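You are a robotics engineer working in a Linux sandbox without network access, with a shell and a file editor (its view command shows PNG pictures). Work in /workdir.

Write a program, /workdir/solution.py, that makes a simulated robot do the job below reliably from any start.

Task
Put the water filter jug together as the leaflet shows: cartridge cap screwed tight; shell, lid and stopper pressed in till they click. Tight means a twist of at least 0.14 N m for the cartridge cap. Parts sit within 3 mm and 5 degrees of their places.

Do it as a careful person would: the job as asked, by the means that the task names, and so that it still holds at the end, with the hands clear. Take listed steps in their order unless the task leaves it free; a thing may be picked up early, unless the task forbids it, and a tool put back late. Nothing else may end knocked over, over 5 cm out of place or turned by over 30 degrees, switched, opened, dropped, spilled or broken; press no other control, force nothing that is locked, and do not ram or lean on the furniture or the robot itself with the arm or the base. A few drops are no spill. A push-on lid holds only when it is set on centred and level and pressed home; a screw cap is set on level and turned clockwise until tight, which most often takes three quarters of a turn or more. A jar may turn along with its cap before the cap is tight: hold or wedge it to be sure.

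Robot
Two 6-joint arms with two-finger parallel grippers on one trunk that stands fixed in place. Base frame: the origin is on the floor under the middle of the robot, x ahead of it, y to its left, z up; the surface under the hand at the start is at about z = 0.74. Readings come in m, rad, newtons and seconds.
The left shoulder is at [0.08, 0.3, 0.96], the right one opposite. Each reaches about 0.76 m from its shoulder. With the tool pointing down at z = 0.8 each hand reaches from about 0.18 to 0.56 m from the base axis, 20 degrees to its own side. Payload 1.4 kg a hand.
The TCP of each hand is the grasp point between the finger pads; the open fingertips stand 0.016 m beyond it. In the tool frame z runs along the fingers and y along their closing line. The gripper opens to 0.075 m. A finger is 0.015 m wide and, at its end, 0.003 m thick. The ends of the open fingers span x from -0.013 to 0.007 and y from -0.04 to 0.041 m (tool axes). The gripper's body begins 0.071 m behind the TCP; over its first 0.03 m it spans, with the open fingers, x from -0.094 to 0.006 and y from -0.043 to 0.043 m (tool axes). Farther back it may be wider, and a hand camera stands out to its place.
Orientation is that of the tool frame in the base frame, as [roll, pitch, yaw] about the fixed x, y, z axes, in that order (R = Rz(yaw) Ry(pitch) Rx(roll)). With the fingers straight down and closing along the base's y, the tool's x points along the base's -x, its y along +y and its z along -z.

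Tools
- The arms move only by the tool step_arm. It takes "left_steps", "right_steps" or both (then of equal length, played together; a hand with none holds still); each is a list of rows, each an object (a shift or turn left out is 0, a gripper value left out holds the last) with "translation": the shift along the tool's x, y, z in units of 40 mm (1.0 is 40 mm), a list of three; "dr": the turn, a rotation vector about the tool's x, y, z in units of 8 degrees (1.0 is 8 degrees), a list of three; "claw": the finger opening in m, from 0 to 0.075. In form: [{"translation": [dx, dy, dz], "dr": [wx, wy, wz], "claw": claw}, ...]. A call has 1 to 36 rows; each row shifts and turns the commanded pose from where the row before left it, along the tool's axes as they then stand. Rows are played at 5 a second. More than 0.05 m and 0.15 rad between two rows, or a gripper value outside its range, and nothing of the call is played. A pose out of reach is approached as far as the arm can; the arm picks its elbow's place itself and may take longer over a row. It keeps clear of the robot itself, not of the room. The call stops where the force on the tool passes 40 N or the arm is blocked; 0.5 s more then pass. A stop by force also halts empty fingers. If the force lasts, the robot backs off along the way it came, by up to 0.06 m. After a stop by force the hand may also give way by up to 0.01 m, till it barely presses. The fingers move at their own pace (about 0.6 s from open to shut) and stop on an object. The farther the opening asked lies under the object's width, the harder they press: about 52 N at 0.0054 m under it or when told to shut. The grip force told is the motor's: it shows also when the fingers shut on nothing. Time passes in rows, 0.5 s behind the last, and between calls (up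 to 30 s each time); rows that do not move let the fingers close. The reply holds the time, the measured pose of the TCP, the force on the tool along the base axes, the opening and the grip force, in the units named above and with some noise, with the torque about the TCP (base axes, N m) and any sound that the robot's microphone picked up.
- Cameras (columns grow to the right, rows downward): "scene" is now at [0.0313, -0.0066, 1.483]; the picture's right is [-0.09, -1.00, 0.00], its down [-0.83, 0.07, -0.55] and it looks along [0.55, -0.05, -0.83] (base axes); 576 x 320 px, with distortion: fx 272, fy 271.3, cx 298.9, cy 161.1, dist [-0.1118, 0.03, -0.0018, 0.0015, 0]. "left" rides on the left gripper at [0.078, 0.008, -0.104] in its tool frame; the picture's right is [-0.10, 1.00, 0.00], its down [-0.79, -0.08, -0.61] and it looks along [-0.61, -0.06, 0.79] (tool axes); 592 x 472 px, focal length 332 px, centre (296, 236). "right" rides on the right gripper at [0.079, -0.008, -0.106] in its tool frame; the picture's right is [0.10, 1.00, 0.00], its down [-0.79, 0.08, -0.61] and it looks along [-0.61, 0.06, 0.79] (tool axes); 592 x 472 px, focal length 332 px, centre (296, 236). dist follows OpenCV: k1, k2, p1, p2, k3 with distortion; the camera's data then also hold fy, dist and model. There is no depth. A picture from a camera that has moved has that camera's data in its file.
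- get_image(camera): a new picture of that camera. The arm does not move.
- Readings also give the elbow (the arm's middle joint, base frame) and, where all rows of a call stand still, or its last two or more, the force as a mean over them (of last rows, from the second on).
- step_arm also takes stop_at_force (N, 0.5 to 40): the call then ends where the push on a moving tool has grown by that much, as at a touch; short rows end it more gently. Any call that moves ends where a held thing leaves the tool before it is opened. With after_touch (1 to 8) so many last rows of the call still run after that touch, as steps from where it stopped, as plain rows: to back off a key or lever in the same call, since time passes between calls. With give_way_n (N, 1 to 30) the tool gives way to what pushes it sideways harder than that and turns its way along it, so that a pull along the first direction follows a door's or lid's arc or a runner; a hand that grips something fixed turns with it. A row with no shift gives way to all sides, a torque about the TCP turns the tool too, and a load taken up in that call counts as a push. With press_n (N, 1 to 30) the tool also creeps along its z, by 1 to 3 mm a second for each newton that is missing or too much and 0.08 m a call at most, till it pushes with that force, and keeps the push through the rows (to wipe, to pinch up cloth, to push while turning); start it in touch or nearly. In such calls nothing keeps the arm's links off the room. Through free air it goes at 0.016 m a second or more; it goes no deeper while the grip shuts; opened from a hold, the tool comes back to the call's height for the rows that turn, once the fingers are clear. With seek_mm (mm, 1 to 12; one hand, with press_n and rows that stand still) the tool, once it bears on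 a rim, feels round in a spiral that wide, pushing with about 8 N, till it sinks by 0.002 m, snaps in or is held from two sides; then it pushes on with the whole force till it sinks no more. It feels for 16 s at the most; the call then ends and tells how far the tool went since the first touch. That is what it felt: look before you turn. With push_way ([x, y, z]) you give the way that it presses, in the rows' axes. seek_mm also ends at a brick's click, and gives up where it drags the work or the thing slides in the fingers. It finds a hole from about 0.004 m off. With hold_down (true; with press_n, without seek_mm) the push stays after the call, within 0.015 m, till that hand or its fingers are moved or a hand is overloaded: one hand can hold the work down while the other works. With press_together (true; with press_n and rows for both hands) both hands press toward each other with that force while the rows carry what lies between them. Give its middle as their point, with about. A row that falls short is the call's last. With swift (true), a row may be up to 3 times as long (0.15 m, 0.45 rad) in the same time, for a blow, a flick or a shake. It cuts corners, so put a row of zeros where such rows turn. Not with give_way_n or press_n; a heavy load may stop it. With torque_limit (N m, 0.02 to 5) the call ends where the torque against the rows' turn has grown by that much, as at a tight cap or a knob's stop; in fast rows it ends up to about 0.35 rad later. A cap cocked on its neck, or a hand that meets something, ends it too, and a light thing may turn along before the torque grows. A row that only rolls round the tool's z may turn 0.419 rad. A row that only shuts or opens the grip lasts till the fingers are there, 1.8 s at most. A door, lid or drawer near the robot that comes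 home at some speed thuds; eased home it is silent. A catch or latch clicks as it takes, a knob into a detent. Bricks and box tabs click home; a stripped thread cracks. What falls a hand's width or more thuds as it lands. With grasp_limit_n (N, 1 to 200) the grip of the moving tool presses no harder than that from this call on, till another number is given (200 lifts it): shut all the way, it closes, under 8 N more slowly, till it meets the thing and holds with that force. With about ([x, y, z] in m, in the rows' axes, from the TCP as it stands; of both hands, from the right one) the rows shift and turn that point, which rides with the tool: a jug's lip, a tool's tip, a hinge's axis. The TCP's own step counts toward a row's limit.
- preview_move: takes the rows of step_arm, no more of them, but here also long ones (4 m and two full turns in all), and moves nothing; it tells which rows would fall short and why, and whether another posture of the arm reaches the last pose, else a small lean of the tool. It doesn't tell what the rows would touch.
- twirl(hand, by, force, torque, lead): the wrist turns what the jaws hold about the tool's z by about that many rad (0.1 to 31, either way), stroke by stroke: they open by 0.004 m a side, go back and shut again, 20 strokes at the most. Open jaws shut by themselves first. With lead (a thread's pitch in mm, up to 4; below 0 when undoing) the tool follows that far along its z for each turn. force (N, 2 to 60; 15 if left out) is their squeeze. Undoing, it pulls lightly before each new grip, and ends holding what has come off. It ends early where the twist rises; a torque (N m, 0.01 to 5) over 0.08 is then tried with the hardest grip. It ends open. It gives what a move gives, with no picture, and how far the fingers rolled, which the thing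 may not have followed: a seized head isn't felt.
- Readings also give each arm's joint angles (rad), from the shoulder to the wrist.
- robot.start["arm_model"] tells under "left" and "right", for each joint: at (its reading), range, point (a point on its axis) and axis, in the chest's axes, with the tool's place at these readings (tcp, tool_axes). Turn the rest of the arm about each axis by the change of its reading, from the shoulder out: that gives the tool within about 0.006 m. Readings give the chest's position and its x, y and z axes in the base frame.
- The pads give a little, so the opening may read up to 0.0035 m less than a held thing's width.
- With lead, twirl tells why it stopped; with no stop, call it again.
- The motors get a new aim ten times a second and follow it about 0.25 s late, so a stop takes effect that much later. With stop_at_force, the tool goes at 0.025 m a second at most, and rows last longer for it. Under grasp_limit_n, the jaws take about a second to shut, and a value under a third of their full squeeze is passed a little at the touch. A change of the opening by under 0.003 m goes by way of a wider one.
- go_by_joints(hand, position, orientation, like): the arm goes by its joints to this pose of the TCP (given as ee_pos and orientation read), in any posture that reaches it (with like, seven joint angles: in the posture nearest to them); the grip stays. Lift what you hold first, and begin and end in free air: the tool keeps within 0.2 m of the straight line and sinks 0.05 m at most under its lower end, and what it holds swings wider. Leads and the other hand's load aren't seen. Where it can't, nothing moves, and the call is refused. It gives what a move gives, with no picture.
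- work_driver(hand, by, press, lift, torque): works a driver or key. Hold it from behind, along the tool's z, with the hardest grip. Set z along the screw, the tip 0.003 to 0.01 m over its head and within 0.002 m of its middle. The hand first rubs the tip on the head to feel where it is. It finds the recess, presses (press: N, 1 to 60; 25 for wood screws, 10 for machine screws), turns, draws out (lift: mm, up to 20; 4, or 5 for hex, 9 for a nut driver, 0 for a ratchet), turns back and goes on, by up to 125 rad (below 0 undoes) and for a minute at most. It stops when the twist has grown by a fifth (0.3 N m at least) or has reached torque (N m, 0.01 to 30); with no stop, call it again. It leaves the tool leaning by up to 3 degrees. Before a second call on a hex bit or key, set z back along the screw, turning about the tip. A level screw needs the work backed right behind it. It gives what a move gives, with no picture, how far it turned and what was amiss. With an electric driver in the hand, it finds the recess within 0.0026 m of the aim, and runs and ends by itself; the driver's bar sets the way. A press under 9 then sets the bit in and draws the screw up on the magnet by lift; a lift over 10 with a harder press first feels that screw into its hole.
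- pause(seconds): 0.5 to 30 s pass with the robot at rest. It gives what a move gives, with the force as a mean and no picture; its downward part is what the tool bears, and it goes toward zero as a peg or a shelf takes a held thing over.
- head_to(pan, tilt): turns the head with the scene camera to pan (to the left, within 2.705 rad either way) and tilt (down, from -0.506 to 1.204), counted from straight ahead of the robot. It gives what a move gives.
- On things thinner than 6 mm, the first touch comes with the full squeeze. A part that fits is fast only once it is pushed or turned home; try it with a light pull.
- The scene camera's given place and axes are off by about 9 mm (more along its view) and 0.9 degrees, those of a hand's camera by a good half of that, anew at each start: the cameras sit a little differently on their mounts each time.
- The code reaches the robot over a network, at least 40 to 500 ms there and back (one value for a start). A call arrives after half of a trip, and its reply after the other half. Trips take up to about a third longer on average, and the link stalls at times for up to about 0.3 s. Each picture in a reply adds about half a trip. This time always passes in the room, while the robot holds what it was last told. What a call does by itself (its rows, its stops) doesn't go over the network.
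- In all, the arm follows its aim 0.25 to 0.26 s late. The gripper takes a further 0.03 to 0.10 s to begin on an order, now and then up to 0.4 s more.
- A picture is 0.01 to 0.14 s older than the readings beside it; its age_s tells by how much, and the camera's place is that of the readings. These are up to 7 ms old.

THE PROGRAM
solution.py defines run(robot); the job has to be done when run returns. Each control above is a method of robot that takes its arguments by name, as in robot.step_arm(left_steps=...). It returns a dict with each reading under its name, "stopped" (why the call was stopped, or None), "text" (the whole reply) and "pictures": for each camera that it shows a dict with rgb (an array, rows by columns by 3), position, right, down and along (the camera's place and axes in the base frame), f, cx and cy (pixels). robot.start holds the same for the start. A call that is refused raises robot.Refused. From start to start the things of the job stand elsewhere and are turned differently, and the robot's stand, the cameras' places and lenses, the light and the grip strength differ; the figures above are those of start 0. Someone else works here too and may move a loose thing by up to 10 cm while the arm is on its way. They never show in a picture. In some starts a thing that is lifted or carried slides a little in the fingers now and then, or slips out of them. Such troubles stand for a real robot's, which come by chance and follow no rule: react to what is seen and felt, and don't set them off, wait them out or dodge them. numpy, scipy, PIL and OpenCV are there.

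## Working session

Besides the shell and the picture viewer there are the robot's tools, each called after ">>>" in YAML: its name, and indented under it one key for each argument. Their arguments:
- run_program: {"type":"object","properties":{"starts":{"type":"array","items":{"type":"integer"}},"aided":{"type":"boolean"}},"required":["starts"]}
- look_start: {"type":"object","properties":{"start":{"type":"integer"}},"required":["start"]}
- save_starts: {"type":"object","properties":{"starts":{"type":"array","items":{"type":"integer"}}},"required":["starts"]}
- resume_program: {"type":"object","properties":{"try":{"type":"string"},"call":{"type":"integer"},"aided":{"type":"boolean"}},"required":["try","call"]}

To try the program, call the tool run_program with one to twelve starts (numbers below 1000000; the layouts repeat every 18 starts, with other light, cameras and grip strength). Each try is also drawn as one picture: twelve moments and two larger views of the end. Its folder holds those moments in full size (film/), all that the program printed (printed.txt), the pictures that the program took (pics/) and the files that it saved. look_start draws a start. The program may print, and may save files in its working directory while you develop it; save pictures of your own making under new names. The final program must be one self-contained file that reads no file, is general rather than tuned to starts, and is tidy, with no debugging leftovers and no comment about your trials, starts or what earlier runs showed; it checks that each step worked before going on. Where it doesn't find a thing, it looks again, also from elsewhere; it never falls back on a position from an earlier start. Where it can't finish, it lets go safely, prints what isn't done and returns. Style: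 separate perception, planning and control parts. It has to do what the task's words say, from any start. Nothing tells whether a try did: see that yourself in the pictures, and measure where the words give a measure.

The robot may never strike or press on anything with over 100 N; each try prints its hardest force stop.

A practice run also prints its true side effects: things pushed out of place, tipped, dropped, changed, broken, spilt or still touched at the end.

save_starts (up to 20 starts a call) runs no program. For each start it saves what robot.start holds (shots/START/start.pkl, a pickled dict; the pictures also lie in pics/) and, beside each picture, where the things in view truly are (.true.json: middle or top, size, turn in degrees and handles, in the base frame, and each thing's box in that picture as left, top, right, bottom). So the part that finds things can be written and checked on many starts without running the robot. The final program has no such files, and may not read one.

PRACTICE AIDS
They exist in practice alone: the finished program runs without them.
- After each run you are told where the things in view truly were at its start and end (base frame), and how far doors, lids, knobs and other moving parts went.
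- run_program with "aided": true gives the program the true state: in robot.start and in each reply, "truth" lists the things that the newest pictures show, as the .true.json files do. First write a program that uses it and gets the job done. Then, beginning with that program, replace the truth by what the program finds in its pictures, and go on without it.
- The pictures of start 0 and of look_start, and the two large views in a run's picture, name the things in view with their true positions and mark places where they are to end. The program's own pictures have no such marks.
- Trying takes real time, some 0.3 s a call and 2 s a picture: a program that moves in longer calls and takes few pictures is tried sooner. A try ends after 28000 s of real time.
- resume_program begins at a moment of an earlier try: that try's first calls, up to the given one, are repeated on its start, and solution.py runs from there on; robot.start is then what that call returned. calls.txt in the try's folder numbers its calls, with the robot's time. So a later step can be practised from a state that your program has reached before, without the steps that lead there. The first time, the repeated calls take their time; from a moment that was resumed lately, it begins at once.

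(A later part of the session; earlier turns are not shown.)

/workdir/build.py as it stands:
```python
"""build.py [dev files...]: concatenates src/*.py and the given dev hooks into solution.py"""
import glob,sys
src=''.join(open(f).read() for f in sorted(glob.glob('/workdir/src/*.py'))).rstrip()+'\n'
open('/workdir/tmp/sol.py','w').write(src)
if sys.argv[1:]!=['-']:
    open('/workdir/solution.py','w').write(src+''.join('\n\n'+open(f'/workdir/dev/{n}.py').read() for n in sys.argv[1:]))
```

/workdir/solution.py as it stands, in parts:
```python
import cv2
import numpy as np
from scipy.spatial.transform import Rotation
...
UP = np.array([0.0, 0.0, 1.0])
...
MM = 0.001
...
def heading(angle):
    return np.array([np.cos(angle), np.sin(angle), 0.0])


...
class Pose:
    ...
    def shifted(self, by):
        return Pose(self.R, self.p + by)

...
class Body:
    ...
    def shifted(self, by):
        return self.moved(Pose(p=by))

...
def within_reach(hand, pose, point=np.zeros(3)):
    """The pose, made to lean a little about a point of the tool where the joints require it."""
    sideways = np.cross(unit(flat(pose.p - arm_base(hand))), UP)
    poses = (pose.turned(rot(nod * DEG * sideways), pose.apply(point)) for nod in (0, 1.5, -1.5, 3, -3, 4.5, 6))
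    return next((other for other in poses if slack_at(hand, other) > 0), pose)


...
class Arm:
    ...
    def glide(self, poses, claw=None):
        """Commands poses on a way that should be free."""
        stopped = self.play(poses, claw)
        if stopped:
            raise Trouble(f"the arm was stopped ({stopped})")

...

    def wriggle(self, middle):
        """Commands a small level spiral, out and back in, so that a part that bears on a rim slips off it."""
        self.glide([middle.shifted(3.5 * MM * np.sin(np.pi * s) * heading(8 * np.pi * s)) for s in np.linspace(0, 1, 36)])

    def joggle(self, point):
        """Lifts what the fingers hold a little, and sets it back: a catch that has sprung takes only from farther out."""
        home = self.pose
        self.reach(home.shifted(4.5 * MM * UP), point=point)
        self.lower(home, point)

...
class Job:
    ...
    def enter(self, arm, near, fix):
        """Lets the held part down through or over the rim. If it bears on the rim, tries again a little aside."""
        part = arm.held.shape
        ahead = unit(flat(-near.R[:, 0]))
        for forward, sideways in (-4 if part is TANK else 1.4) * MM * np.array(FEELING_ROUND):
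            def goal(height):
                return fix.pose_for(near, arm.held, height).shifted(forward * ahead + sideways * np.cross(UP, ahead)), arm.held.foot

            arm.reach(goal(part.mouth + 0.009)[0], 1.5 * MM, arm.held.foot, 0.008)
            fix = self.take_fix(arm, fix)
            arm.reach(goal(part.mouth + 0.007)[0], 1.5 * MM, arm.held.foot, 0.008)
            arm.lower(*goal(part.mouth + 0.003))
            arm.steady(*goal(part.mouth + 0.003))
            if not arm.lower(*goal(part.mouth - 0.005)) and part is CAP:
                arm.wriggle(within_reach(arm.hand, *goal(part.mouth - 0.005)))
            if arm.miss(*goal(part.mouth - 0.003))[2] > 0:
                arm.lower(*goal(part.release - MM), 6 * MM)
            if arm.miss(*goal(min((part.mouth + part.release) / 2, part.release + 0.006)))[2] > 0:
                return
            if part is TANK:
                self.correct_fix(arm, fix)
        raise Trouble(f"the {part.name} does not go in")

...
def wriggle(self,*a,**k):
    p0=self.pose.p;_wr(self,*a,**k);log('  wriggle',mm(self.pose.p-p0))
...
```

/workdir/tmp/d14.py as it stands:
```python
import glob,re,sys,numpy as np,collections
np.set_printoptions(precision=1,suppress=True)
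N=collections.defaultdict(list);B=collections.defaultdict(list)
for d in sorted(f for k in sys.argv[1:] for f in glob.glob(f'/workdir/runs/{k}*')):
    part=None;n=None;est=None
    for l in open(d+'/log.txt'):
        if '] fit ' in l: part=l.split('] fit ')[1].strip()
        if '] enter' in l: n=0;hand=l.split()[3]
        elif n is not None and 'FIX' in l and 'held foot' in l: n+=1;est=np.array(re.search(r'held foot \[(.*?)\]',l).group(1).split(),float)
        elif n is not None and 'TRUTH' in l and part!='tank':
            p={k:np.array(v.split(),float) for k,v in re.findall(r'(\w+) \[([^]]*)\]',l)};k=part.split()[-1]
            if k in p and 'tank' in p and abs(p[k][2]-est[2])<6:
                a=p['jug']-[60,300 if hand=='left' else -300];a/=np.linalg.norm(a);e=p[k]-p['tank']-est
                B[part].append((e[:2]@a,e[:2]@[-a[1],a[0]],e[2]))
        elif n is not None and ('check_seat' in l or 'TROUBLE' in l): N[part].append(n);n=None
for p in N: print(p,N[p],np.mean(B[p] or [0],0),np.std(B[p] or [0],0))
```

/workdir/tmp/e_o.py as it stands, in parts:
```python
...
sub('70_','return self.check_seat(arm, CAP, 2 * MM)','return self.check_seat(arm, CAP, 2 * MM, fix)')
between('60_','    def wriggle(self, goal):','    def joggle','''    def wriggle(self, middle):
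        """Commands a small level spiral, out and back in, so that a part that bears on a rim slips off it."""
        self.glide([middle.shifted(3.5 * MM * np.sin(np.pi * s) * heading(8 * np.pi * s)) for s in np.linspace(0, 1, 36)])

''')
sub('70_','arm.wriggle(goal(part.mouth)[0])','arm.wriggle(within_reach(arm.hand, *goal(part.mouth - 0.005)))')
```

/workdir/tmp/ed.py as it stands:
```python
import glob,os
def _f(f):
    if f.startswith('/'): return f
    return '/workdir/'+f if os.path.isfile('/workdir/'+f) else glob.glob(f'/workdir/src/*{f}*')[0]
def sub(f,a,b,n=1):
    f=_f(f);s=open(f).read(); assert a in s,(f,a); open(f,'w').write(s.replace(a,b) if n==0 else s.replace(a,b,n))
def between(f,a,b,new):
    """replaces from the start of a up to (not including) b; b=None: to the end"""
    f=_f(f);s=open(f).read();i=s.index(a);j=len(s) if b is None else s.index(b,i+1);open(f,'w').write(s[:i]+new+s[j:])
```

>>> run_program:
  starts: [148,149,150,151,152,153,154,155,156,157,158,174]
  aided: true

```text
start 148: the program ran to its end; ended at 1043 s after 662 calls; force stops 0; side effects: none; picture: runs/033_start148/film.png
truly, at the start (base frame, m): filter tank middle [0.498, 0.259, 0.792], turned 81.0 degrees; carbon block middle [0.57, -0.167, 0.761], turned 90.0 degrees; filter screen middle [0.266, 0.011, 0.758], turned -142.0 degrees; cartridge shell middle [0.532, 0.012, 0.777], turned 125.0 degrees; cartridge cap middle [0.348, -0.084, 0.769], turned 8.0 degrees; tank lid middle [0.297, 0.364, 0.77], turned 58.0 degrees; filler stopper middle [0.442, 0.461, 0.754], turned 135.0 degrees; filter jug middle [0.392, 0.065, 0.841], turned -90.0 degrees; filter board middle [0.392, 0.09, 0.748], turned -90.0 degrees; red napkin middle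 [0.653, 0.562, 0.775], its own corners [[0.611, 0.551, 0.753], [0.702, 0.497, 0.746], [0.78, 0.563, 0.763], [0.607, 0.668, 0.745]], 40% lying open; filter leaflet middle [0.773, 0.149, 0.873], turned -107.0 degrees; blue tea towel middle [0.707, 0.594, 0.759], its own corners [[0.594, 0.641, 0.747], [0.7, 0.598, 0.745], [0.86, 0.529, 0.746], [0.702, 0.474, 0.745]], 23% lying open; linen basket middle [0.727, 0.573, 0.772], turned 0.0 degrees
truly, at the end (base frame, m): filter tank middle [0.392, 0.089, 0.912], turned 53.0 degrees; tank lid middle [0.392, 0.089, 0.954], turned -63.0 degrees; filler stopper middle [0.392, 0.089, 0.973], turned 85.0 degrees
calls 662 sim 1042 wall 1687 cpu 95

start 149: the program ran to its end; ended at 835 s after 570 calls; force stops 0; side effects: none; picture: runs/033_start149/film.png
truly, at the start (base frame, m): filter tank middle [0.448, 0.192, 0.792], turned -84.0 degrees; carbon block middle [0.559, 0.057, 0.771], turned -125.0 degrees; filter screen middle [0.524, -0.087, 0.757], turned -176.0 degrees; cartridge shell middle [0.479, -0.373, 0.77], turned -173.0 degrees; cartridge cap middle [0.375, -0.27, 0.769], turned 6.0 degrees; tank lid middle [0.43, 0.365, 0.77], turned 64.0 degrees; filler stopper middle [0.254, 0.098, 0.754], turned 124.0 degrees; filter jug middle [0.392, 0.015, 0.841], turned -90.0 degrees; filter board middle [0.392, 0.04, 0.748], turned -90.0 degrees; red napkin middle [0.653, 0.512, 0.775], its own corners [[0.611, 0.501, 0.753], [0.702, 0.447, 0.746], [0.78, 0.513, 0.763], [0.607, 0.618, 0.745]], 40% lying open; blue tea towel middle [0.707, 0.544, 0.759], its own corners [[0.594, 0.591, 0.747], [0.7, 0.548, 0.745], [0.86, 0.479, 0.746], [0.702, 0.424, 0.745]], 23% lying open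; filter leaflet middle [0.723, 0.042, 0.873], turned -96.0 degrees; linen basket middle [0.727, 0.523, 0.772], turned 0.0 degrees
truly, at the end (base frame, m): filter tank middle [0.399, 0.041, 0.912], turned -100.0 degrees; cartridge shell middle [0.399, 0.041, 0.88], turned -73.0 degrees; tank lid middle [0.399, 0.041, 0.954], turned 14.0 degrees; filler stopper middle [0.399, 0.041, 0.973], turned 73.0 degrees
calls 570 sim 835 wall 1433 cpu 71

start 150: the program ran to its end; ended at 1199 s after 661 calls; force stops 0; side effects: none; picture: runs/033_start150/film.png
truly, at the start (base frame, m): filter tank middle [0.522, 0.295, 0.792], turned -90.0 degrees; carbon block middle [0.639, 0.052, 0.771], turned -80.0 degrees; filter screen middle [0.397, -0.129, 0.766], turned 145.0 degrees; cartridge shell middle [0.644, -0.156, 0.777], turned -159.0 degrees; cartridge cap middle [0.537, -0.212, 0.762], turned -169.0 degrees; tank lid middle [0.442, 0.474, 0.769], turned 53.0 degrees; filler stopper middle [0.598, 0.461, 0.77], turned 77.0 degrees; filter jug middle [0.492, 0.115, 0.841], turned -90.0 degrees
truly, at the end (base frame, m): filter tank middle [0.495, 0.142, 0.912], turned -93.0 degrees; cartridge shell middle [0.495, 0.142, 0.88], turned -55.0 degrees; tank lid middle [0.495, 0.142, 0.954], turned -19.0 degrees; filler stopper middle [0.495, 0.142, 0.973], turned 37.0 degrees
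calls 661 sim 1199 wall 1834 cpu 91

start 151: the program ran to its end; ended at 1069 s after 696 calls; force stops 0; side effects: none; picture: runs/033_start151/film.png
truly, at the start (base frame, m): filter tank middle [0.564, 0.258, 0.792], turned -104.0 degrees; carbon block middle [0.422, -0.07, 0.787], turned -116.0 degrees; filter screen middle [0.611, -0.22, 0.762], turned -106.0 degrees; cartridge shell middle [0.678, -0.105, 0.77], turned 85.0 degrees; cartridge cap middle [0.507, -0.269, 0.761], turned 10.0 degrees; tank lid middle [0.458, 0.443, 0.765], turned -172.0 degrees; filler stopper middle [0.432, 0.297, 0.77], turned -128.0 degrees; filter jug middle [0.492, 0.065, 0.841], turned -90.0 degrees; filter board middle [0.492, 0.09, 0.748], turned -90.0 degrees; filter leaflet middle [0.821, 0.143, 0.873], turned -103.0 degrees
truly, at the end (base frame, m): filter tank middle [0.494, 0.091, 0.912], turned -108.0 degrees; cartridge shell middle [0.494, 0.091, 0.88], turned 153.0 degrees; tank lid middle [0.494, 0.091, 0.954], turned 132.0 degrees; filler stopper middle [0.494, 0.091, 0.973], turned -158.0 degrees
calls 696 sim 1069 wall 1725 cpu 147

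start 152: the program ran to its end; ended at 1009 s after 640 calls; force stops 0; side effects: none; picture: runs/033_start152/film.png
truly, at the start (base frame, m): filter tank middle [0.642, 0.142, 0.785], turned -3.0 degrees; carbon block middle [0.33, 0.087, 0.761], turned -91.0 degrees; filter screen middle [0.354, -0.195, 0.75], turned 138.0 degrees; cartridge shell middle [0.35, -0.039, 0.777], turned -169.0 degrees; cartridge cap middle [0.578, -0.317, 0.769], turned 78.0 degrees; tank lid middle [0.424, 0.212, 0.77], turned 176.0 degrees; filler stopper middle [0.508, 0.347, 0.754], turned 50.0 degrees; filter jug middle [0.492, -0.035, 0.841], turned -90.0 degrees; filter board middle [0.492, -0.01, 0.748], turned -90.0 degrees; red napkin middle [0.753, 0.462, 0.775], its own corners [[0.711, 0.451, 0.753], [0.802, 0.397, 0.746], [0.88, 0.463, 0.763], [0.707, 0.568, 0.745]], 40% lying open
truly, at the end (base frame, m): filter tank middle [0.494, -0.013, 0.912], turned -51.0 degrees; cartridge shell middle [0.494, -0.013, 0.88], turned 159.0 degrees; tank lid middle [0.494, -0.013, 0.954], turned 157.0 degrees; filler stopper middle [0.494, -0.013, 0.973], turned 50.0 degrees
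calls 640 sim 1009 wall 1789 cpu 108

start 153: the program ran to its end; ended at 1011 s after 698 calls; force stops 0; side effects: none; picture: runs/033_start153/film.png
truly, at the start (base frame, m): filter tank middle [0.472, 0.245, 0.792], turned -90.0 degrees; carbon block middle [0.285, -0.006, 0.761], turned 88.0 degrees; filter screen middle [0.461, -0.276, 0.75], turned -151.0 degrees; cartridge shell middle [0.594, -0.125, 0.777], turned -166.0 degrees; cartridge cap middle [0.35, -0.171, 0.769], turned -7.0 degrees; tank lid middle [0.388, 0.43, 0.768], turned -92.0 degrees; filler stopper middle [0.303, 0.141, 0.754], turned -178.0 degrees; filter jug middle [0.442, 0.065, 0.841], turned -90.0 degrees; filter board middle [0.442, 0.09, 0.748], turned -90.0 degrees; filter leaflet middle [0.786, 0.2, 0.873], turned -70.0 degrees; red napkin middle [0.703, 0.562, 0.775], its own corners [[0.661, 0.551, 0.753], [0.752, 0.497, 0.746], [0.83, 0.563, 0.763], [0.657, 0.668, 0.745]], 40% lying open
truly, at the end (base frame, m): filter tank middle [0.457, 0.089, 0.912], turned -141.0 degrees; cartridge shell middle [0.457, 0.089, 0.88], turned 173.0 degrees; tank lid middle [0.457, 0.089, 0.954], turned -174.0 degrees; filler stopper middle [0.457, 0.089, 0.973], turned -148.0 degrees
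calls 698 sim 1011 wall 1719 cpu 113

start 154: the program ran to its end; ended at 849 s after 606 calls; force stops 0; side effects: none; picture: runs/033_start154/film.png
truly, at the start (base frame, m): filter tank middle [0.548, 0.097, 0.785], turned 95.0 degrees; carbon block middle [0.448, -0.199, 0.787], turned 93.0 degrees; filter screen middle [0.525, -0.066, 0.75], turned -131.0 degrees; cartridge shell middle [0.318, -0.161, 0.793], turned -166.0 degrees; cartridge cap middle [0.534, -0.264, 0.753], turned 134.0 degrees; tank lid middle [0.316, 0.35, 0.768], turned 87.0 degrees; filler stopper middle [0.441, 0.409, 0.754], turned 62.0 degrees; filter jug middle [0.392, 0.015, 0.841], turned -90.0 degrees; filter board middle [0.392, 0.04, 0.748], turned -90.0 degrees; red napkin middle [0.653, 0.512, 0.775], its own corners [[0.611, 0.501, 0.753], [0.702, 0.447, 0.746], [0.78, 0.513, 0.763], [0.607, 0.618, 0.745]], 40% lying open; linen basket middle [0.727, 0.523, 0.772], turned 0.0 degrees; filter leaflet middle [0.761, 0.072, 0.873], turned -81.0 degrees
truly, at the end (base frame, m): filter tank middle [0.392, 0.037, 0.912], turned 66.0 degrees; tank lid middle [0.392, 0.037, 0.954], turned 105.0 degrees; filler stopper middle [0.392, 0.037, 0.973], turned 11.0 degrees
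calls 606 sim 849 wall 1434 cpu 73

start 155: the program ran to its end; ended at 934 s after 653 calls; force stops 0; side effects: none; picture: runs/033_start155/film.png
truly, at the start (base frame, m): filter tank middle [0.561, 0.188, 0.776], turned 91.0 degrees; carbon block middle [0.392, -0.401, 0.761], turned -3.0 degrees; filter screen middle [0.425, -0.245, 0.766], turned -166.0 degrees; cartridge shell middle [0.548, -0.196, 0.777], turned -62.0 degrees; cartridge cap middle [0.259, -0.089, 0.762], turned 96.0 degrees; tank lid middle [0.306, 0.312, 0.766], turned 103.0 degrees; filler stopper middle [0.487, 0.3, 0.77], turned 73.0 degrees; filter jug middle [0.392, -0.035, 0.841], turned -90.0 degrees; red napkin middle [0.653, 0.462, 0.775], its own corners [[0.611, 0.451, 0.753], [0.702, 0.397, 0.746], [0.78, 0.463, 0.763], [0.607, 0.568, 0.745]], 40% lying open; filter board middle [0.392, -0.01, 0.748], turned -90.0 degrees; blue tea towel middle [0.707, 0.494, 0.759], its own corners [[0.594, 0.541, 0.747], [0.7, 0.498, 0.745], [0.86, 0.429, 0.746], [0.702, 0.374, 0.745]], 23% lying open; linen basket middle [0.727, 0.473, 0.772], turned 0.0 degrees; green dish cloth middle [0.789, 0.477, 0.772], its own corners [[0.716, 0.391, 0.755], [0.86, 0.402, 0.745], [0.81, 0.47, 0.803], [0.697, 0.542, 0.805]], 32% lying open
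truly, at the end (base frame, m): filter tank middle [0.392, -0.015, 0.912], turned 64.0 degrees; cartridge shell middle [0.392, -0.015, 0.88], turned -41.0 degrees; tank lid middle [0.392, -0.015, 0.954], turned -28.0 degrees; filler stopper middle [0.392, -0.015, 0.973], turned 33.0 degrees
calls 653 sim 934 wall 1572 cpu 102

start 156: the program ran to its end; ended at 878 s after 590 calls; force stops 0; side effects: none; picture: runs/033_start156/film.png
truly, at the start (base frame, m): filter tank middle [0.522, 0.145, 0.792], turned -90.0 degrees; carbon block middle [0.593, -0.317, 0.787], turned -113.0 degrees; filter screen middle [0.351, -0.08, 0.75], turned -127.0 degrees; cartridge shell middle [0.411, -0.223, 0.793], turned -4.0 degrees; cartridge cap middle [0.503, -0.315, 0.769], turned -135.0 degrees; tank lid middle [0.42, 0.332, 0.765], turned -64.0 degrees; filler stopper middle [0.627, 0.291, 0.754], turned 37.0 degrees; filter jug middle [0.492, -0.035, 0.841], turned -90.0 degrees; filter board middle [0.492, -0.01, 0.748], turned -90.0 degrees; red napkin middle [0.753, 0.462, 0.775], its own corners [[0.711, 0.451, 0.753], [0.802, 0.397, 0.746], [0.88, 0.463, 0.763], [0.707, 0.568, 0.745]], 40% lying open
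truly, at the end (base frame, m): filter tank middle [0.479, -0.022, 0.912], turned -90.0 degrees; cartridge shell middle [0.479, -0.022, 0.88], turned -2.0 degrees; tank lid middle [0.479, -0.022, 0.954], turned -147.0 degrees; filler stopper middle [0.479, -0.022, 0.973], turned 27.0 degrees
calls 590 sim 878 wall 1578 cpu 73

start 157: the program ran to its end; ended at 782 s after 534 calls; force stops 0; side effects: none; picture: runs/033_start157/film.png
truly, at the start (base frame, m): filter tank middle [0.547, 0.182, 0.785], turned 180.0 degrees; carbon block middle [0.558, -0.184, 0.771], turned -50.0 degrees; filter screen middle [0.253, -0.326, 0.75], turned 86.0 degrees; cartridge shell middle [0.295, -0.421, 0.777], turned 127.0 degrees; cartridge cap middle [0.478, -0.33, 0.769], turned 73.0 degrees; tank lid middle [0.277, 0.262, 0.764], turned 92.0 degrees; filler stopper middle [0.256, 0.053, 0.754], turned -134.0 degrees; filter jug middle [0.392, -0.085, 0.841], turned -90.0 degrees; filter board middle [0.392, -0.06, 0.748], turned -90.0 degrees; red napkin middle [0.653, 0.412, 0.775], its own corners [[0.611, 0.401, 0.753], [0.702, 0.347, 0.746], [0.78, 0.413, 0.763], [0.607, 0.518, 0.745]], 40% lying open; blue tea towel middle [0.707, 0.444, 0.759], its own corners [[0.594, 0.491, 0.747], [0.7, 0.448, 0.745], [0.86, 0.379, 0.746], [0.702, 0.324, 0.745]], 23% lying open; linen basket middle [0.727, 0.423, 0.772], turned 0.0 degrees; green dish cloth middle [0.789, 0.427, 0.772], its own corners [[0.716, 0.341, 0.755], [0.86, 0.352, 0.745], [0.81, 0.42, 0.803], [0.697, 0.492, 0.805]], 32% lying open; filter leaflet middle [0.751, 0.038, 0.873], turned -93.0 degrees
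truly, at the end (base frame, m): filter tank middle [0.398, -0.059, 0.912], turned 141.0 degrees; cartridge shell middle [0.398, -0.059, 0.88], turned -134.0 degrees; tank lid middle [0.398, -0.059, 0.954], turned 38.0 degrees; filler stopper middle [0.398, -0.059, 0.973], turned -167.0 degrees
calls 534 sim 782 wall 1426 cpu 63

start 158: the program ran to its end; ended at 1023 s after 651 calls; force stops 0; side effects: none; picture: runs/033_start158/film.png
truly, at the start (base frame, m): filter tank middle [0.476, 0.259, 0.787], turned 86.0 degrees; carbon block middle [0.414, -0.266, 0.771], turned -148.0 degrees; filter screen middle [0.214, -0.12, 0.758], turned -99.0 degrees; cartridge shell middle [0.531, -0.092, 0.77], turned 89.0 degrees; cartridge cap middle [0.463, -0.182, 0.765], turned -164.0 degrees; tank lid middle [0.235, 0.405, 0.764], turned -171.0 degrees; filler stopper middle [0.342, 0.294, 0.77], turned 176.0 degrees; filter jug middle [0.342, 0.065, 0.841], turned -90.0 degrees; filter board middle [0.342, 0.09, 0.748], turned -90.0 degrees; filter leaflet middle [0.674, 0.203, 0.873], turned -91.0 degrees; red napkin middle [0.603, 0.562, 0.775], its own corners [[0.561, 0.551, 0.753], [0.652, 0.497, 0.746], [0.73, 0.563, 0.763], [0.557, 0.668, 0.745]], 40% lying open; blue tea towel middle [0.657, 0.594, 0.759], its own corners [[0.544, 0.641, 0.747], [0.65, 0.598, 0.745], [0.81, 0.529, 0.746], [0.652, 0.474, 0.745]], 23% lying open; linen basket middle [0.677, 0.573, 0.772], turned 0.0 degrees
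truly, at the end (base frame, m): filter tank middle [0.348, 0.09, 0.912], turned 57.0 degrees; cartridge shell middle [0.348, 0.09, 0.88], turned 146.0 degrees; tank lid middle [0.348, 0.09, 0.954], turned -104.0 degrees; filler stopper middle [0.348, 0.09, 0.973], turned -163.0 degrees
calls 651 sim 1022 wall 1739 cpu 99

start 174: the program ran to its end; ended at 1005 s after 686 calls; force stops 0; side effects: none; picture: runs/033_start174/film.png
truly, at the start (base frame, m): filter tank middle [0.522, 0.145, 0.792], turned -90.0 degrees; carbon block middle [0.593, -0.317, 0.787], turned -113.0 degrees; filter screen middle [0.351, -0.08, 0.75], turned -127.0 degrees; cartridge shell middle [0.411, -0.223, 0.793], turned -4.0 degrees; cartridge cap middle [0.503, -0.315, 0.769], turned -135.0 degrees; tank lid middle [0.42, 0.332, 0.765], turned -64.0 degrees; filler stopper middle [0.627, 0.291, 0.754], turned 37.0 degrees; filter jug middle [0.492, -0.035, 0.841], turned -90.0 degrees; filter board middle [0.492, -0.01, 0.748], turned -90.0 degrees; red napkin middle [0.753, 0.462, 0.775], its own corners [[0.711, 0.451, 0.753], [0.802, 0.397, 0.746], [0.88, 0.463, 0.763], [0.707, 0.568, 0.745]], 40% lying open
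truly, at the end (base frame, m): filter tank middle [0.466, -0.029, 0.912], turned -91.0 degrees; cartridge shell middle [0.466, -0.029, 0.88], turned -2.0 degrees; tank lid middle [0.466, -0.029, 0.954], turned -147.0 degrees; filler stopper middle [0.466, -0.029, 0.973], turned 26.0 degrees
calls 686 sim 1005 wall 1693 cpu 93
```

```bash
cd /workdir; python rep.py 033; cd tmp; python d14.py 033; grep -h wriggle ../runs/033*/log.txt
```

```text
148 jug [0, 2, -1] tank [-0.4, -2.5] cap 539 | snap; snap; centre[1.6, -2.5]; centre[-1.4, -1.5]; centre[-0.4, -1.5]; snap
149 jug [6, 1, -2] tank [1.1, 0.5] cap 540 | snap; snap; centre[1.1, 0.5]; snap
150 jug [3, 3, 1] tank [0.4, -0.5] cap 539 | snap; 208:insert : the arm was stopped (stopped in row 8 (left hand): the held t; snap; snap
151 jug [2, 4, -4] tank [0.3, -2.4] cap 541 | snap; snap; centre[-1.7, 0.6]; snap
152 jug [1, -1, -2] tank [1.1, -1.5] cap 540 | snap; snap; centre[-0.9, -2.5]; snap
153 jug [15, 0, -19] tank [0.0, -0.2] cap 540 | 35:take : the tank is not in the hand; snap; pop; 513:clasp : something holds the hand back; snap; snap; centre[-2.0, 0.8]; snap
154 jug [1, -1, -6] tank [-0.6, -1.4] cap 540 | snap; snap; centre[1.4, -2.4]; centre[-0.6, -1.4]; centre[-0.6, -1.4]; snap
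155 jug [0, -3, -3] tank [-0.3, -1.5] cap 539 | snap; snap; centre[-2.3, -2.5]; centre[0.7, 0.5]; centre[-0.3, -1.5]; snap
156 jug [-13, -12, -9] tank [0.2, 0.8] cap 539 | snap; snap; centre[-2.8, 0.8]; snap
157 jug [5, 3, -2] tank [1.1, -1.5] cap 540 | snap; snap; centre[3.1, -0.5]; snap
158 jug [5, 0, -1] tank [0.6, 0.5] cap 541 | snap; snap; centre[2.6, -1.5]; snap
174 jug [-26, -18, -11] tank [0.3, -0.0] cap 538 | snap; 436:screw : the arm was stopped (stopped in row 4 (right hand): the arm wa; snap; centre[-2.7, -2.0]; snap; centre[1.3, -2.0]; centre[1.3, -2.0]; pop; snap
tank [1, 1, 1, 1, 1, 1, 2, 1, 1, 2, 1, 1] 0.0 0.0
cartridge shell [1, 1, 1, 1, 1, 1, 1, 1, 1, 1, 1, 1] [-0.2  0.   0.6] [0.5 0.6 0.8]
carbon block [1, 1, 1, 1, 1, 1, 1, 1, 1, 1, 1, 1] [0.6 0.  0.1] [0.5 0.5 0.5]
screen [1, 1, 1, 2, 1, 1, 1, 1, 1, 1, 1, 1] [-0.1  0.   0.2] [0.6 0.5 0.5]
cartridge cap [1, 1, 2, 1, 3, 2, 1, 1, 1, 1, 2, 1] [-0.4 -0.2 -0.8] [0.7 0.8 0.6]
lid [1, 1, 1, 1, 1, 1, 1, 1, 1, 1, 1, 1] [-0.1  0.2  1. ] [0.5 0.6 0.4]
stopper [1, 1, 1, 1, 1, 1, 2, 1, 1, 1, 1, 1] [ 0.4  0.1 -1.8] [0.4 0.7 0.4]
[373 t694]   wriggle [0.3 0.2 0.1]
[296 t474]   wriggle [ 0.4  1.4 -0.6]
[309 t493]   wriggle [ 0.9  2.4 -0.3]
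[303 t460]   wriggle [-0.1 -1.3  0.3]
[327 t503]   wriggle [2.7 1.2 0. ]
[340 t522]   wriggle [ 0.8 -0.2 -5.5]
```

```bash
cd /workdir; for r in 148 151; do ./lg 033_start$r 480 800 'centre_tank|OFFSET|clasp.* lid|TRUTH' | grep -A1 -E 'centre_tank|OFFSET|clasp' | grep -v '^--' | cut -c1-75 | awk '/OFFSET/{printf "%s ",$0;next}{print}' | sed -e 's/\[[0-9]* t[0-9]*\] TRUTH//'; done
```

```text
[530 t798] centre_tank lid
[533 t809] OFFSET 0.48 [-0.6 -3 0 ] sight [0.8 0.5 -0.3]  jug [392.4 91.5] -91.0 | tank [1.6 -2.5 0 ] y53 t0 | lid [
[536 t821] OFFSET 0.56 [0.9 -2.3 0 ] sight [0.4 -0.9 -0.3]  jug [392.4 91.5] -91.0 | tank [1.6 -2.5 0 ] y53 t0 | lid [
[536 t821] clasp left lid c[6 0 19.4] ax[-32.9 -0 ] tilt145.0 
 jug [392.4 91.5] -91.0 | tank [1.6 -2.5 0 ] y53 t0 | lid [
[555 t852] OFFSET 0.48 [-3.4 -1.3 0 ] sight [0.8 0.5 -0.3]  jug [392.4 91.5] -91.0 | tank [-1.4 -1.5 0 ] y53 t0 | lid 
[558 t864] OFFSET 0.56 [-2.1 -0.7 0 ] sight [0.4 -0.9 -0.3]  jug [392.4 91.5] -91.0 | tank [-1.4 -1.5 0 ] y53 t0 | lid 
[558 t864] clasp left lid c[6 0 19.4] ax[-32.9 -0 ] tilt145.0 
 jug [392.4 91.5] -91.0 | tank [-1.4 -1.5 0 ] y53 t0 | lid 
[584 t901] OFFSET 0.48 [-1.7 -2 0 ] sight [0.8 0.5 -0.3]  jug [392.4 91.5] -91.0 | tank [-0.4 -1.5 0 ] y53 t0 | lid 
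[587 t913] OFFSET 0.55 [-0.5 -1.2 0 ] sight [0.4 -0.9 -0.3]  jug [392.4 91.5] -91.0 | tank [-0.4 -1.5 0 ] y53 t0 | lid 
[587 t913] clasp left lid c[6 0 19.4] ax[-32.9 -0 ] tilt145.0 
 jug [392.4 91.5] -91.0 | tank [-0.4 -1.5 0 ] y53 t0 | lid 
[607 t945] OFFSET 0.48 [-2 -2.2 0 ] sight [0.8 0.5 -0.3]  jug [392.4 91.5] -91.0 | tank [-0.4 -2.5 0 ] y53 t0 | lid 
[610 t957] OFFSET 0.56 [-0.4 -1.9 0 ] sight [0.4 -0.8 -0.3]  jug [392.4 91.5] -91.0 | tank [-0.4 -2.5 0 ] y53 t0 | lid 
[652 t1013] centre_tank stopper
[655 t1025] OFFSET 0.54 [-0.2 -3.3 0 ] sight [-0 0.9 -0.3]  jug [392.4 91.5] -91.0 | tank [-0.4 -2.5 0 ] y53 t0 | sto
[657 t1030] OFFSET 0.48 [-1.9 -2.6 0 ] sight [0.8 0.5 -0.3]  jug [392.4 91.5] -91.0 | tank [-0.4 -2.5 0 ] y53 t0 | sto
[605 t899] centre_tank lid
[608 t911] OFFSET 0.51 [-2.4 0.6 0 ] sight [0.8 0.5 -0.3]  jug [493.7 93.4] -94.0 | tank [-1.7 0.6 0 ] y-108 t0 | lid
[611 t923] OFFSET 0.53 [-2.5 2.3 0 ] sight [0.2 -0.9 -0.3]  jug [493.7 93.4] -94.0 | tank [-1.7 0.6 0 ] y-108 t0 | lid
[611 t923] clasp left lid c[6 0 19.4] ax[-32.9 -0 ] tilt145.0 
 jug [493.7 93.4] -94.0 | tank [-1.7 0.6 0 ] y-108 t0 | lid
[640 t963] OFFSET 0.52 [-0.4 -0.8 0 ] sight [0.8 0.5 -0.3]  jug [493.7 93.4] -94.0 | tank [0.3 -1.4 0 ] y-108 t0 | lid
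[643 t975] OFFSET 0.51 [-0.5 1.1 0 ] sight [0.2 -0.9 -0.3]  jug [493.7 93.4] -94.0 | tank [0.3 -1.4 0 ] y-108 t0 | lid
[685 t1030] centre_tank stopper
[688 t1045] OFFSET 0.52 [0 -1.4 0 ] sight [0.8 0.5 -0.3]  jug [493.7 93.4] -94.0 | tank [0.3 -2.4 0 ] y-108 t0 | st
[691 t1057] OFFSET 0.51 [-0.2 0.6 0 ] sight [0.2 -0.9 -0.3]  jug [493.7 93.4] -94.0 | tank [0.3 -2.4 0 ] y-108 t0 | st
```

```bash
cd /workdir; ./lg 033_start153 455 560 'screw|twist|TRUTH|TROUBLE|TEXT|recover' | sed -e 's/| carbon block[^|]*| screen[^|]*//' -e 's/cartridge //g' | cut -c1-150 | head -30; ./mv_ 033_start153 506 514 | cut -c1-170; ./lg 033_start174 420 440 'twist|TROUBLE|STOP' | cut -c1-200; ./mv_ 033_start174 430 438 | cut -c1-170
```

```text
[459 t674] TRUTH jug [440.4 90.5] -91.0 | tank [0.6 -2.5 0 ] y-117 t0 | cap [0.6 -2.5 30.7] y-153 t0
[465 t682] twist 7:STOP
[471 t687] TRUTH jug [440.4 90.5] -91.0 | tank [2.6 -2.5 0 ] y-118 t0 | cap [2.6 -2.5 30.7] y-161 t0
[479 t698] TEXT heard: pop
[482 t702] twist 19:20 8:STOP
[488 t709] TRUTH jug [442.3 89.5] -93.0 | tank [2.7 -2.5 0 ] y-120 t0 | cap [2.7 -2.5 31.7] y173 t0
[506 t728] twist 3:STOP
[513 t734] TRUTH jug [450.4 89.3] -98.0 | tank [0.6 -1.3 0 ] y-125 t0 | cap [0.6 -1.3 31.7] y171 t0
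[513 t734] TROUBLE in clasp : something holds the hand back
[513 t734] recover
[522 t751] TRUTH jug [449.4 89.3] -98.0 | tank [-1.4 0.7 0 ] y-126 t0 | cap [-1.4 0.7 31.7] y170 t0
[522 t751] screw
[524 t761] TRUTH jug [449.4 89.3] -98.0 | tank [-1.4 0.7 0 ] y-126 t0 | cap [-1.4 0.7 31.7] y170 t0
[529 t767] TRUTH jug [449.4 89.3] -98.0 | tank [-1.4 0.7 0 ] y-126 t0 | cap [-1.4 0.7 31.7] y170 t0
[545 t784] TEXT heard: snap
[546 t786] twist 12:STOP
[552 t791] TRUTH jug [457 89.2] -109.0 | tank [-2 0.8 0 ] y-136 t0 | cap [-2 0.8 30.7] y157 t0
506 t728.3 l 4 p [446.5 78 943 ] lag [-62.2 30.5 -78.7] [7.5 20.7 -17.8] F [-2.6 2.3 -1.6] T [-4 -8 -3] w57.2 dq [7 111 144 57 -119 -310]
507 t729.1 l 1 p [446.1 78.3 943 ] lag [0.4 -0.3 0 ] [-0 -0.2 0.1] F [-2.2 1.2 -0.6] T [-3 -12 4] w57.2 dq [-1 -1 2 -4 2 3]
508 t729.9 l 1 p [446 78.3 942.9] lag [0.5 -0.3 0.1] [-0.1 -0.2 0.1] F [-0.9 1 -0.9] T [-4 -14 3] w57.2 dq [0 -1 2 -4 1 2]
509 t731.1 l 2 p [444.3 78.6 942.4] lag [2.2 -0.6 0.6] [-0.2 -0.5 0.1] F [-1.1 1.2 -0.5] T [0 -8 3] w68.4 dq [1 0 -1 -8 1 1]
510 t731.9 l 1 p [435.9 77.4 939 ] lag [5.3 1.3 3.1] [-0.1 -1.3 0.7] F [4.5 -2.5 1.3] T [-1 6 -5] w68.4 dq [4 -4 -3 -12 13 5]
511 t732.8 l 2 p [437.4 79.1 936.6] lag [7.4 0.5 7.7] [-0.5 -2.6 0.9] F [-1.5 0.2 -0.7] T [0 2 5] w68.4 dq [3 -17 2 -25 19 9]
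512 t733.8 l 2 p [439 79.1 937.1] lag [8.5 0.1 11.1] [-1.1 -3.2 0.8] F [0.5 0.4 -0.4] T [-3 1 -3] w68.4 dq [4 -29 9 -36 17 6]
514 t735.1 l 1 p [436.4 79.3 935.1] lag [2.6 -0.2 2 ] [-0.3 -0.9 0.5] F [-0.1 -0.7 1.1] T [4 1 4] w68.4 dq [1 -5 2 -10 6 8]
[423 t585] twist 20:7 20:7 20:5
[436 t608] STOPPED stopped in row 4 (right hand): the arm was blocked; the commanded pose is now the measured one
[436 t608] TROUBLE in screw : the arm was stopped (stopped in row 4 (right hand): the arm was blocked; the commanded pose is now the measured one)
430 t597.8 r 2 p [467 -22 940.7] lag [8.3 3.2 9.8] [1.6 -1.9 -0.1] F [-2.3 0.2 -0.1] T [2 -4 1] w57.8 dq [-6 -5 -16 -23 10 -1]
431 t598.9 r 2 p [467 -22 940.7] lag [8.3 3.2 9.8] [1.6 -1.9 -0.1] F [-2.6 0.7 -0.5] T [-2 -10 -1] w57.8 dq [-6 -5 -16 -23 10 -1]
432 t601.1 r 8 p [463.7 -23.2 934.5] lag [-38.4 -36 -65.6] [-11 12.2 -1.6] F [0.4 1.2 16.6] T [7 12 1] w57.8 dq [-4 90 58 131 -71 0]
433 t602.6 r 4 p [459.3 -21.6 933.7] lag [-48.4 -40.3 -69.8] [-12.2 14 -0.8] F [5.5 2.3 18.2] T [1 59 15] w57.8 dq [1 91 58 173 -57 10]
434 t604.0 r 4 p [457.8 -22.3 931.3] lag [-69.2 -54.1 -89.4] [-15.9 19.6 -0.8] F [2.7 -0.2 22.3] T [-5 42 12] w57.8 dq [0 129 76 233 -61 11]
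435 t605.9 r 4 p [456 -21.7 930.5] lag [-77.2 -55.1 -91.1] [-16.2 20.8 -0.3] F [2.6 0.2 21.6] T [33 36 16] w57.8 dq [8 126 83 251 -34 1]
436 t607.8 r 4 p [466.1 -17.9 941.8] lag [-109.5 -75.7 -119 ] [-21.7 29.1 0.7] F [1.6 -0.1 0 ] T [-2 2 1] w57.8 dq [7 168 113 353 -29 16]
437 t608.6 r 1 p [464.6 -17.9 941.2] lag [1.5 0 0.6] [0.3 -0.1 -0.2] F [0 -0.7 1.4] T [-8 16 4] w57.8 dq [-3 2 -3 -2 3 -2]
438 t609.5 r 1 p [464.6 -17.9 941.2] lag [1.5 0 0.6] [0.3 -0.1 -0.2] F [-0.7 0.8 2.6] T [-13 14 2] w57.8 dq [-3 2 -3 -2 3 -2]
```

```bash
cd /workdir/tmp; cat > e_f.py <<'EOF'
from ed import *
between('60_','    def wriggle(self, middle):','    def joggle','''    def wriggle(self, goal):
        """Moves the hand in a small spiral over a goal, out and back in, so that a part that bears on a rim slips off it."""
        middle = within_reach(self.hand, goal.shifted((self.aim.p[2] - goal.p[2]) * UP))
        self.glide([middle.shifted(3.5 * MM * np.sin(np.pi * s) * heading(8 * np.pi * s)) for s in np.linspace(0, 1, 36)])

''')
sub('60_','def wriggle(self, goal):','def wriggle(self, goal, point):')
sub('60_','(self.aim.p[2] - goal.p[2]) * UP))','(self.aim.p[2] - goal.p[2]) * UP), point)')
sub('70_','arm.wriggle(within_reach(arm.hand, *goal(part.mouth - 0.005)))','arm.wriggle(*goal(part.mouth))')
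sub('00_','import cv2\n','''"""Puts the water filter jug together in the leaflet's order: tank, cartridge shell, carbon block, screen,
cartridge cap, lid, stopper.

Perception finds the board, the jug and the parts by fitting the outlines of their shapes to the pictures.
Planning picks hands, grasps, regrasps, viewpoints and clear paths.
Control moves the arms, checks each step by sight, touch and sound, and recovers from a step that failed.
"""

import cv2
''')
EOF
python e_f.py; cd ..; python build.py; python -m pyflakes solution.py; awk '{ if (length($0)>120) n++; if (length($0)>m) m=length($0)} END {print n, m, NR}' solution.py; python - <<'EOF'
import ast,re,collections
s=open('/workdir/solution.py').read();t=ast.parse(s)
names=set()
for n in ast.walk(t):
    if isinstance(n,(ast.FunctionDef,ast.ClassDef)): names.add(n.name)
    if isinstance(n,ast.Name) and isinstance(n.ctx,ast.Store): names.add(n.id)
    if isinstance(n,ast.Attribute) and isinstance(n.ctx,ast.Store): names.add(n.attr)
print([n for n in names if len(re.findall(r'\b'+n+r'\b',s))<2])
for f in ast.walk(t):
    if isinstance(f,ast.FunctionDef):
        st={n.id for n in ast.walk(f) if isinstance(n,ast.Name) and isinstance(n.ctx,ast.Store)}|{a.arg for a in f.args.args}
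        ld={n.id for n in ast.walk(f) if isinstance(n,ast.Name) and isinstance(n.ctx,ast.Load)}
        if st-ld-{'_','self'}: print(f.name,st-ld-{'_','self'})
EOF
awk 'length($0)>120 {print NR": "$0}' solution.py; grep -n -i -E 'truth|trial|start[0-9 ]|debug|TODO|open\(' solution.py | head -30
```

```text
56 135 2153
['__matmul__', 'rot_x']
take {'tool'}
272:     return Body(Shape(name, colour, [(0, 0), (radius / MM, 0, 0), (radius / MM, length, 0), (0, length)]), start, end - start)
328:     leans: the least and the most that the fingers may lean from the axis at the jug, to keep clear of the tank and see it.
350:             seat=0, mouth=50, release=0, grips=(Grip(3, 58.5, FROM_ABOVE, wall=56.5), Grip(29.5, 14, FROM_BELOW, wall=41)),
353:              [(0, 0), (24.2, 0.6), (25.4, 3, 0), (25.3, 37.8), (31, 37.8), (31, 41.8), (25.3, 41.8), (25.4, 75), (22.6, 75),
359:              seat=-30.3, mouth=41, release=-1, grips=(Grip(42, 44, OVER_AN_END), Grip(42, 31), Grip(62, 31, [0], lengthwise=True)),
370:            [(18.4, 10.9), (52.2, 7.9, 0), (52.2, 0), (54.4, 0), (54.4, 8.9), (60, 8.9), (60, 11.8), (42, 13.4, 0), (22.4, 14.5),
375:                [(0, 0), (16.5, 0), (16.5, 9.8), (22, 9.8), (21.8, 12.3), (8.8, 12.7), (8.8, 27, 0), (8.3, 28.6), (0, 28.6)],
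428:             lens = np.array([[picture["f"], 0, picture["cx"] - 0.5], [0, picture["fy"], picture["cy"] - 0.5], [0, 0, 1]])
463:         sizes = [np.hypot(body.shape.radius, body.shape.height / 2) / norm(sight) for body, sight in zip((a, b), sights)]
522:             self._coarse = [np.pad(scale * cv2.Scharr(small, -1, *d), ((80, 80), (80, 80), (0, 0))) for d in ((1, 0), (0, 1))]
541:             pieces.append((points, tangents, unit(after - before) * (np.linalg.norm(after - before, axis=1)[:, None] > 18)))
543:             before, after = (np.isfinite(body.crossings(eye, view.rays(pixels + s * normals))).sum((0, 2)) for s in (-0.5, 0.5))
598:         score += (crossing @ step >= 0) * size / (1 / max(1, step @ step) + size + 6 * np.einsum("ijk,ijk->ij", along, along))
635:         return best_first((score * (likeness(view, moved, others) if radius > 0.01 else 1), moved) for score, moved in fits)
644:     return ranked(refine(view, found, others, (*wider, 1.5, 1, 1), axis_sd=axis_sd) for wider in ((), (9, 6, 4, 3, 2)))[0]
649:     leans = [Pose().turned(rot(3 * DEG * axis), bodies[0].centre) for axis in np.vstack([np.zeros(3), np.eye(2, 3), -np.eye(2, 3)])]
673:                 terms.append((-np.c_[slope, np.cross(points - view.camera.p, slope)], offset, clear * view.shows(pixels)))
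728:         distances = [box_distance(points, *box) for box in TRUNK] + [0.9 * (BACKDROP - local[:, 0] + 0.45 * local[:, 2])]
758:         if self.distance(grounded.rims(), [body.shape], ground=False).min() < 0 and body.foot[2] > grounded.foot[2] + 0.008:
786:         room = np.minimum(self.distance(spots, [part], ground=False), np.linalg.norm(spots - self.jug.foot, axis=1) - JUG.radius)
811:     grey = sample(view.smooth, view.project(body.at(level) + radius * (np.cos(turn) * e1 + np.sin(turn) * e2))[None])[0].mean(1)
832:         starts = [scene.lying(part, guess.centre, axis) for axis in [guess.axis] + scene.likely_axes(part, guess.centre)]
834:                 for fit in fits_from(view, [b for b in starts if (b.tilt < 55 * DEG) == upright], others, radius, count)]
846:     starts = [scene.lying(wanted, guess.centre, axis).shifted(rise * UP) for axis in directions(18 * DEG) for rise in (0, 0.02)]
871:     """Finds a part on the axis of the tank. Gives the match, its height over the tank's underside and its tilt there."""
873:     match, (body,) = best_first(refine(view, [start], others, (3, 2, 1.5, 1), (5e-5, 5e-5, 0.01), 0.05) for start in starts)[0]
878:     """Finds the tank with what is on it, and the jug's wall below. Gives the match and the tank's offset from the jug's axis."""
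882:     found, stack = best_first(refine(view, [b.shifted(shift) for b in stack], (), (6, 4, 3, 2, 1.5, 1, 1)) for shift in shifts)[0]
886:     match, (jug,) = best_first(refine(view, [start], stack, (3, 2, 1.5, 1, 1), (0.005, 0.005, 0.001), 0.02) for start in starts)[0]
887:     _, (tank,) = refine(view, [centred(TANK, stack[0].centre, jug.axis)], stack[1:], (2, 1.5, 1, 1), axis_sd=2e-4, by_colour=False)
975:         _, score, _, best = cv2.minMaxLoc(cv2.matchTemplate(area, inside / inside.sum() - around / around.sum(), cv2.TM_CCORR))
990:             match, (jug, *_) = refine(self.view, jug.pieces() + stack, (), (8, 6, 4, 3, 2, 1.5), (0.02, 0.02, 1e-4), (1e-3, 1e-3, 0.2))
998:         return min(found, match), flat(self.view.on_level(self.view.project(tank.foot), jug.top[2] - TANK_BEVEL) - jug.top)
1012:         for spot in scene.board.apply([(x, y, 0) for x in (-0.15, -0.05, 0.05, 0.15) for y in np.arange(-0.5, 0.51, 0.1)]):
1095:     """For postures (n, 6): the tool's axes and place, and five places along the forearm and two on the wrist's motor."""
1108:     places = [*np.linspace(at_elbow, at_forearm, 5), *(at_wrist + link(length, pitch - np.pi / 2) for length in (0.055, 0.082))]
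1143:         (-27, 5, -15, 5.5, 10), (-3, 9, -33, 9, 15), (-38, 9, -33, 9, 15), (-7, 13, -57, 13, 20), (-35, 13, -57, 13, 20),
1146:     balls += [(-44, 0, -120, 34, 25), (-44, 0, -170, 38, 30), (20, 0, -120, 10, 25), (55, 0, -120, 10, 25), (87, 0, -117, 22, 25)]
1154:     return np.array([(*(held.at(h) + (held.shape.radius - radius) * (np.cos(a) * e1 + np.sin(a) * e2)), 1.15 * radius, 0.02)
1163:     height = grip.height + (0 if grip.any_side else max((PINCH - TIP_CORNERS) @ axis, key=lambda depth: depth * np.cos(lean)))
1379:                 bearing(target - arm_base(hand)) + np.arange(-90, 91, 10) * DEG, np.arange(-10, 41, 10) * DEG, (0, 0.04, 0.09)))
1401:             joints = np.vstack([np.linspace(a, b, 2 + int(np.abs(b - a).max() / 0.035)) for a, b in zip(route, route[1:])])
1416:         routes = [np.array([ends[0], a, b, ends[1]]) for a in np.unique(firsts, axis=0) for b in np.unique(lasts, axis=0)]
1472:         return Pose(Rotation.from_euler("xyz", readings[f"{self.hand}_orientation"]).as_matrix(), readings[f"{self.hand}_ee_pos"])
1582:         """Moves the hand in a small spiral over a goal, out and back in, so that a part that bears on a rim slips off it."""
1584:         self.glide([middle.shifted(3.5 * MM * np.sin(np.pi * s) * heading(8 * np.pi * s)) for s in np.linspace(0, 1, 36)])
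1587:         """Lifts what the fingers hold a little, and sets it back: a catch that has sprung takes only from farther out."""
1674:         route = self.planner.path(arm.hand, arm.aim, goal, max(arm.opening, opening or 0), arm.held, (centres[0], sizes))
1736:         """Sees from the head where the jug and the loose parts are by now; turns it if the jug or a wanted part is missing."""
1806:             match, body = recognise_on_jug(self.look_at(self.scene.loose[part], tried, lean=15 * DEG)[0], self.scene, part)
1843:             if fix and (match < 0.5 or norm(Fix(tool, tank).origin - fix.origin) > 0.015):  # the tank in the hand hides the jug
1862:         tank, *others = (fix.expected(tool, Body(other, other.seat * UP)) for other in self.scene.inserted if other is not part)
1938:                 return fix.pose_for(near, arm.held, height).shifted(forward * ahead + sideways * np.cross(UP, ahead)), arm.held.foot
1999:         return self.arms[hand], held, self.clasp(self.arms[hand], held, first.turned(rot_z(-span / 2), self.scene.jug.foot))
2023:         """Turns the cap stroke by stroke till, gripped anew twice, it hardly goes any farther, or takes the jug along."""
2066:             pulled = flat(fix.place_of(arm.pose, held).top) @ np.outer(*2 * [arm.pose.R[:, 1]])  # by the fingers as they shut
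213:        start = eye - self.foot
214:        z0, dz = start @ self.axis, (rays @ self.axis)[:, None]
215:        side0, side = start - z0 * self.axis, rays - dz * self.axis
639:    trials = []
641:        trials += slide(view, [b.shifted(unit(sight) * depth) for b in bodies], others, view.f * radius / norm(sight))
642:    starts = [bodies] + [moved for _, moved in ranked(trials)[:4]]
643:    _, found = ranked(refine(view, start, others, axis_sd=axis_sd) for start in starts)[0]
679:    _, error = best_first(fit(start, (12, 10, 8, 6, 4, 3, 2)) for start in starts)[0]
797:    trials = []
800:            trials.append((score * likeness(view, [moved], others), moved))
801:    fits = [locate(view, [start], others, 0.014, 0.2) for _, start in best_first(trials)[:count]]
873:    match, (body,) = best_first(refine(view, [start], others, (3, 2, 1.5, 1), (5e-5, 5e-5, 0.01), 0.05) for start in starts)[0]
886:    match, (jug,) = best_first(refine(view, [start], stack, (3, 2, 1.5, 1, 1), (0.005, 0.005, 0.001), 0.02) for start in starts)[0]
980:        trials = []
985:                trials.append((score, jug.shifted(shift)))
987:        for score, jug in best_first(trials)[:12]:
1002:        trials = []
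1006:            trials.append((score - 0.04 * body.tilt, body.shifted(shift)))
1007:        return best_first(trials)[0]
1011:        trials = []
1016:                trials.append((score, body.centre + shift))
1017:        return best_first([(0.0, None)] + [self.near(scene, part, spot) for _, spot in best_first(trials)[:6]])[0]
1410:            trials = [Pose(rot(np.cross(unit(outward), UP) * nod) @ pose.R, p) for nod in np.arange(0, 70, 5) * DEG]
1411:            return next((joints_at(hand, t) for t in trials if slack_at(hand, t) > 0.08), joints_at(hand, pose))
1603:        start = self.pose
2012:        start = arm.pose
python3.13: No module named pyflakes
```

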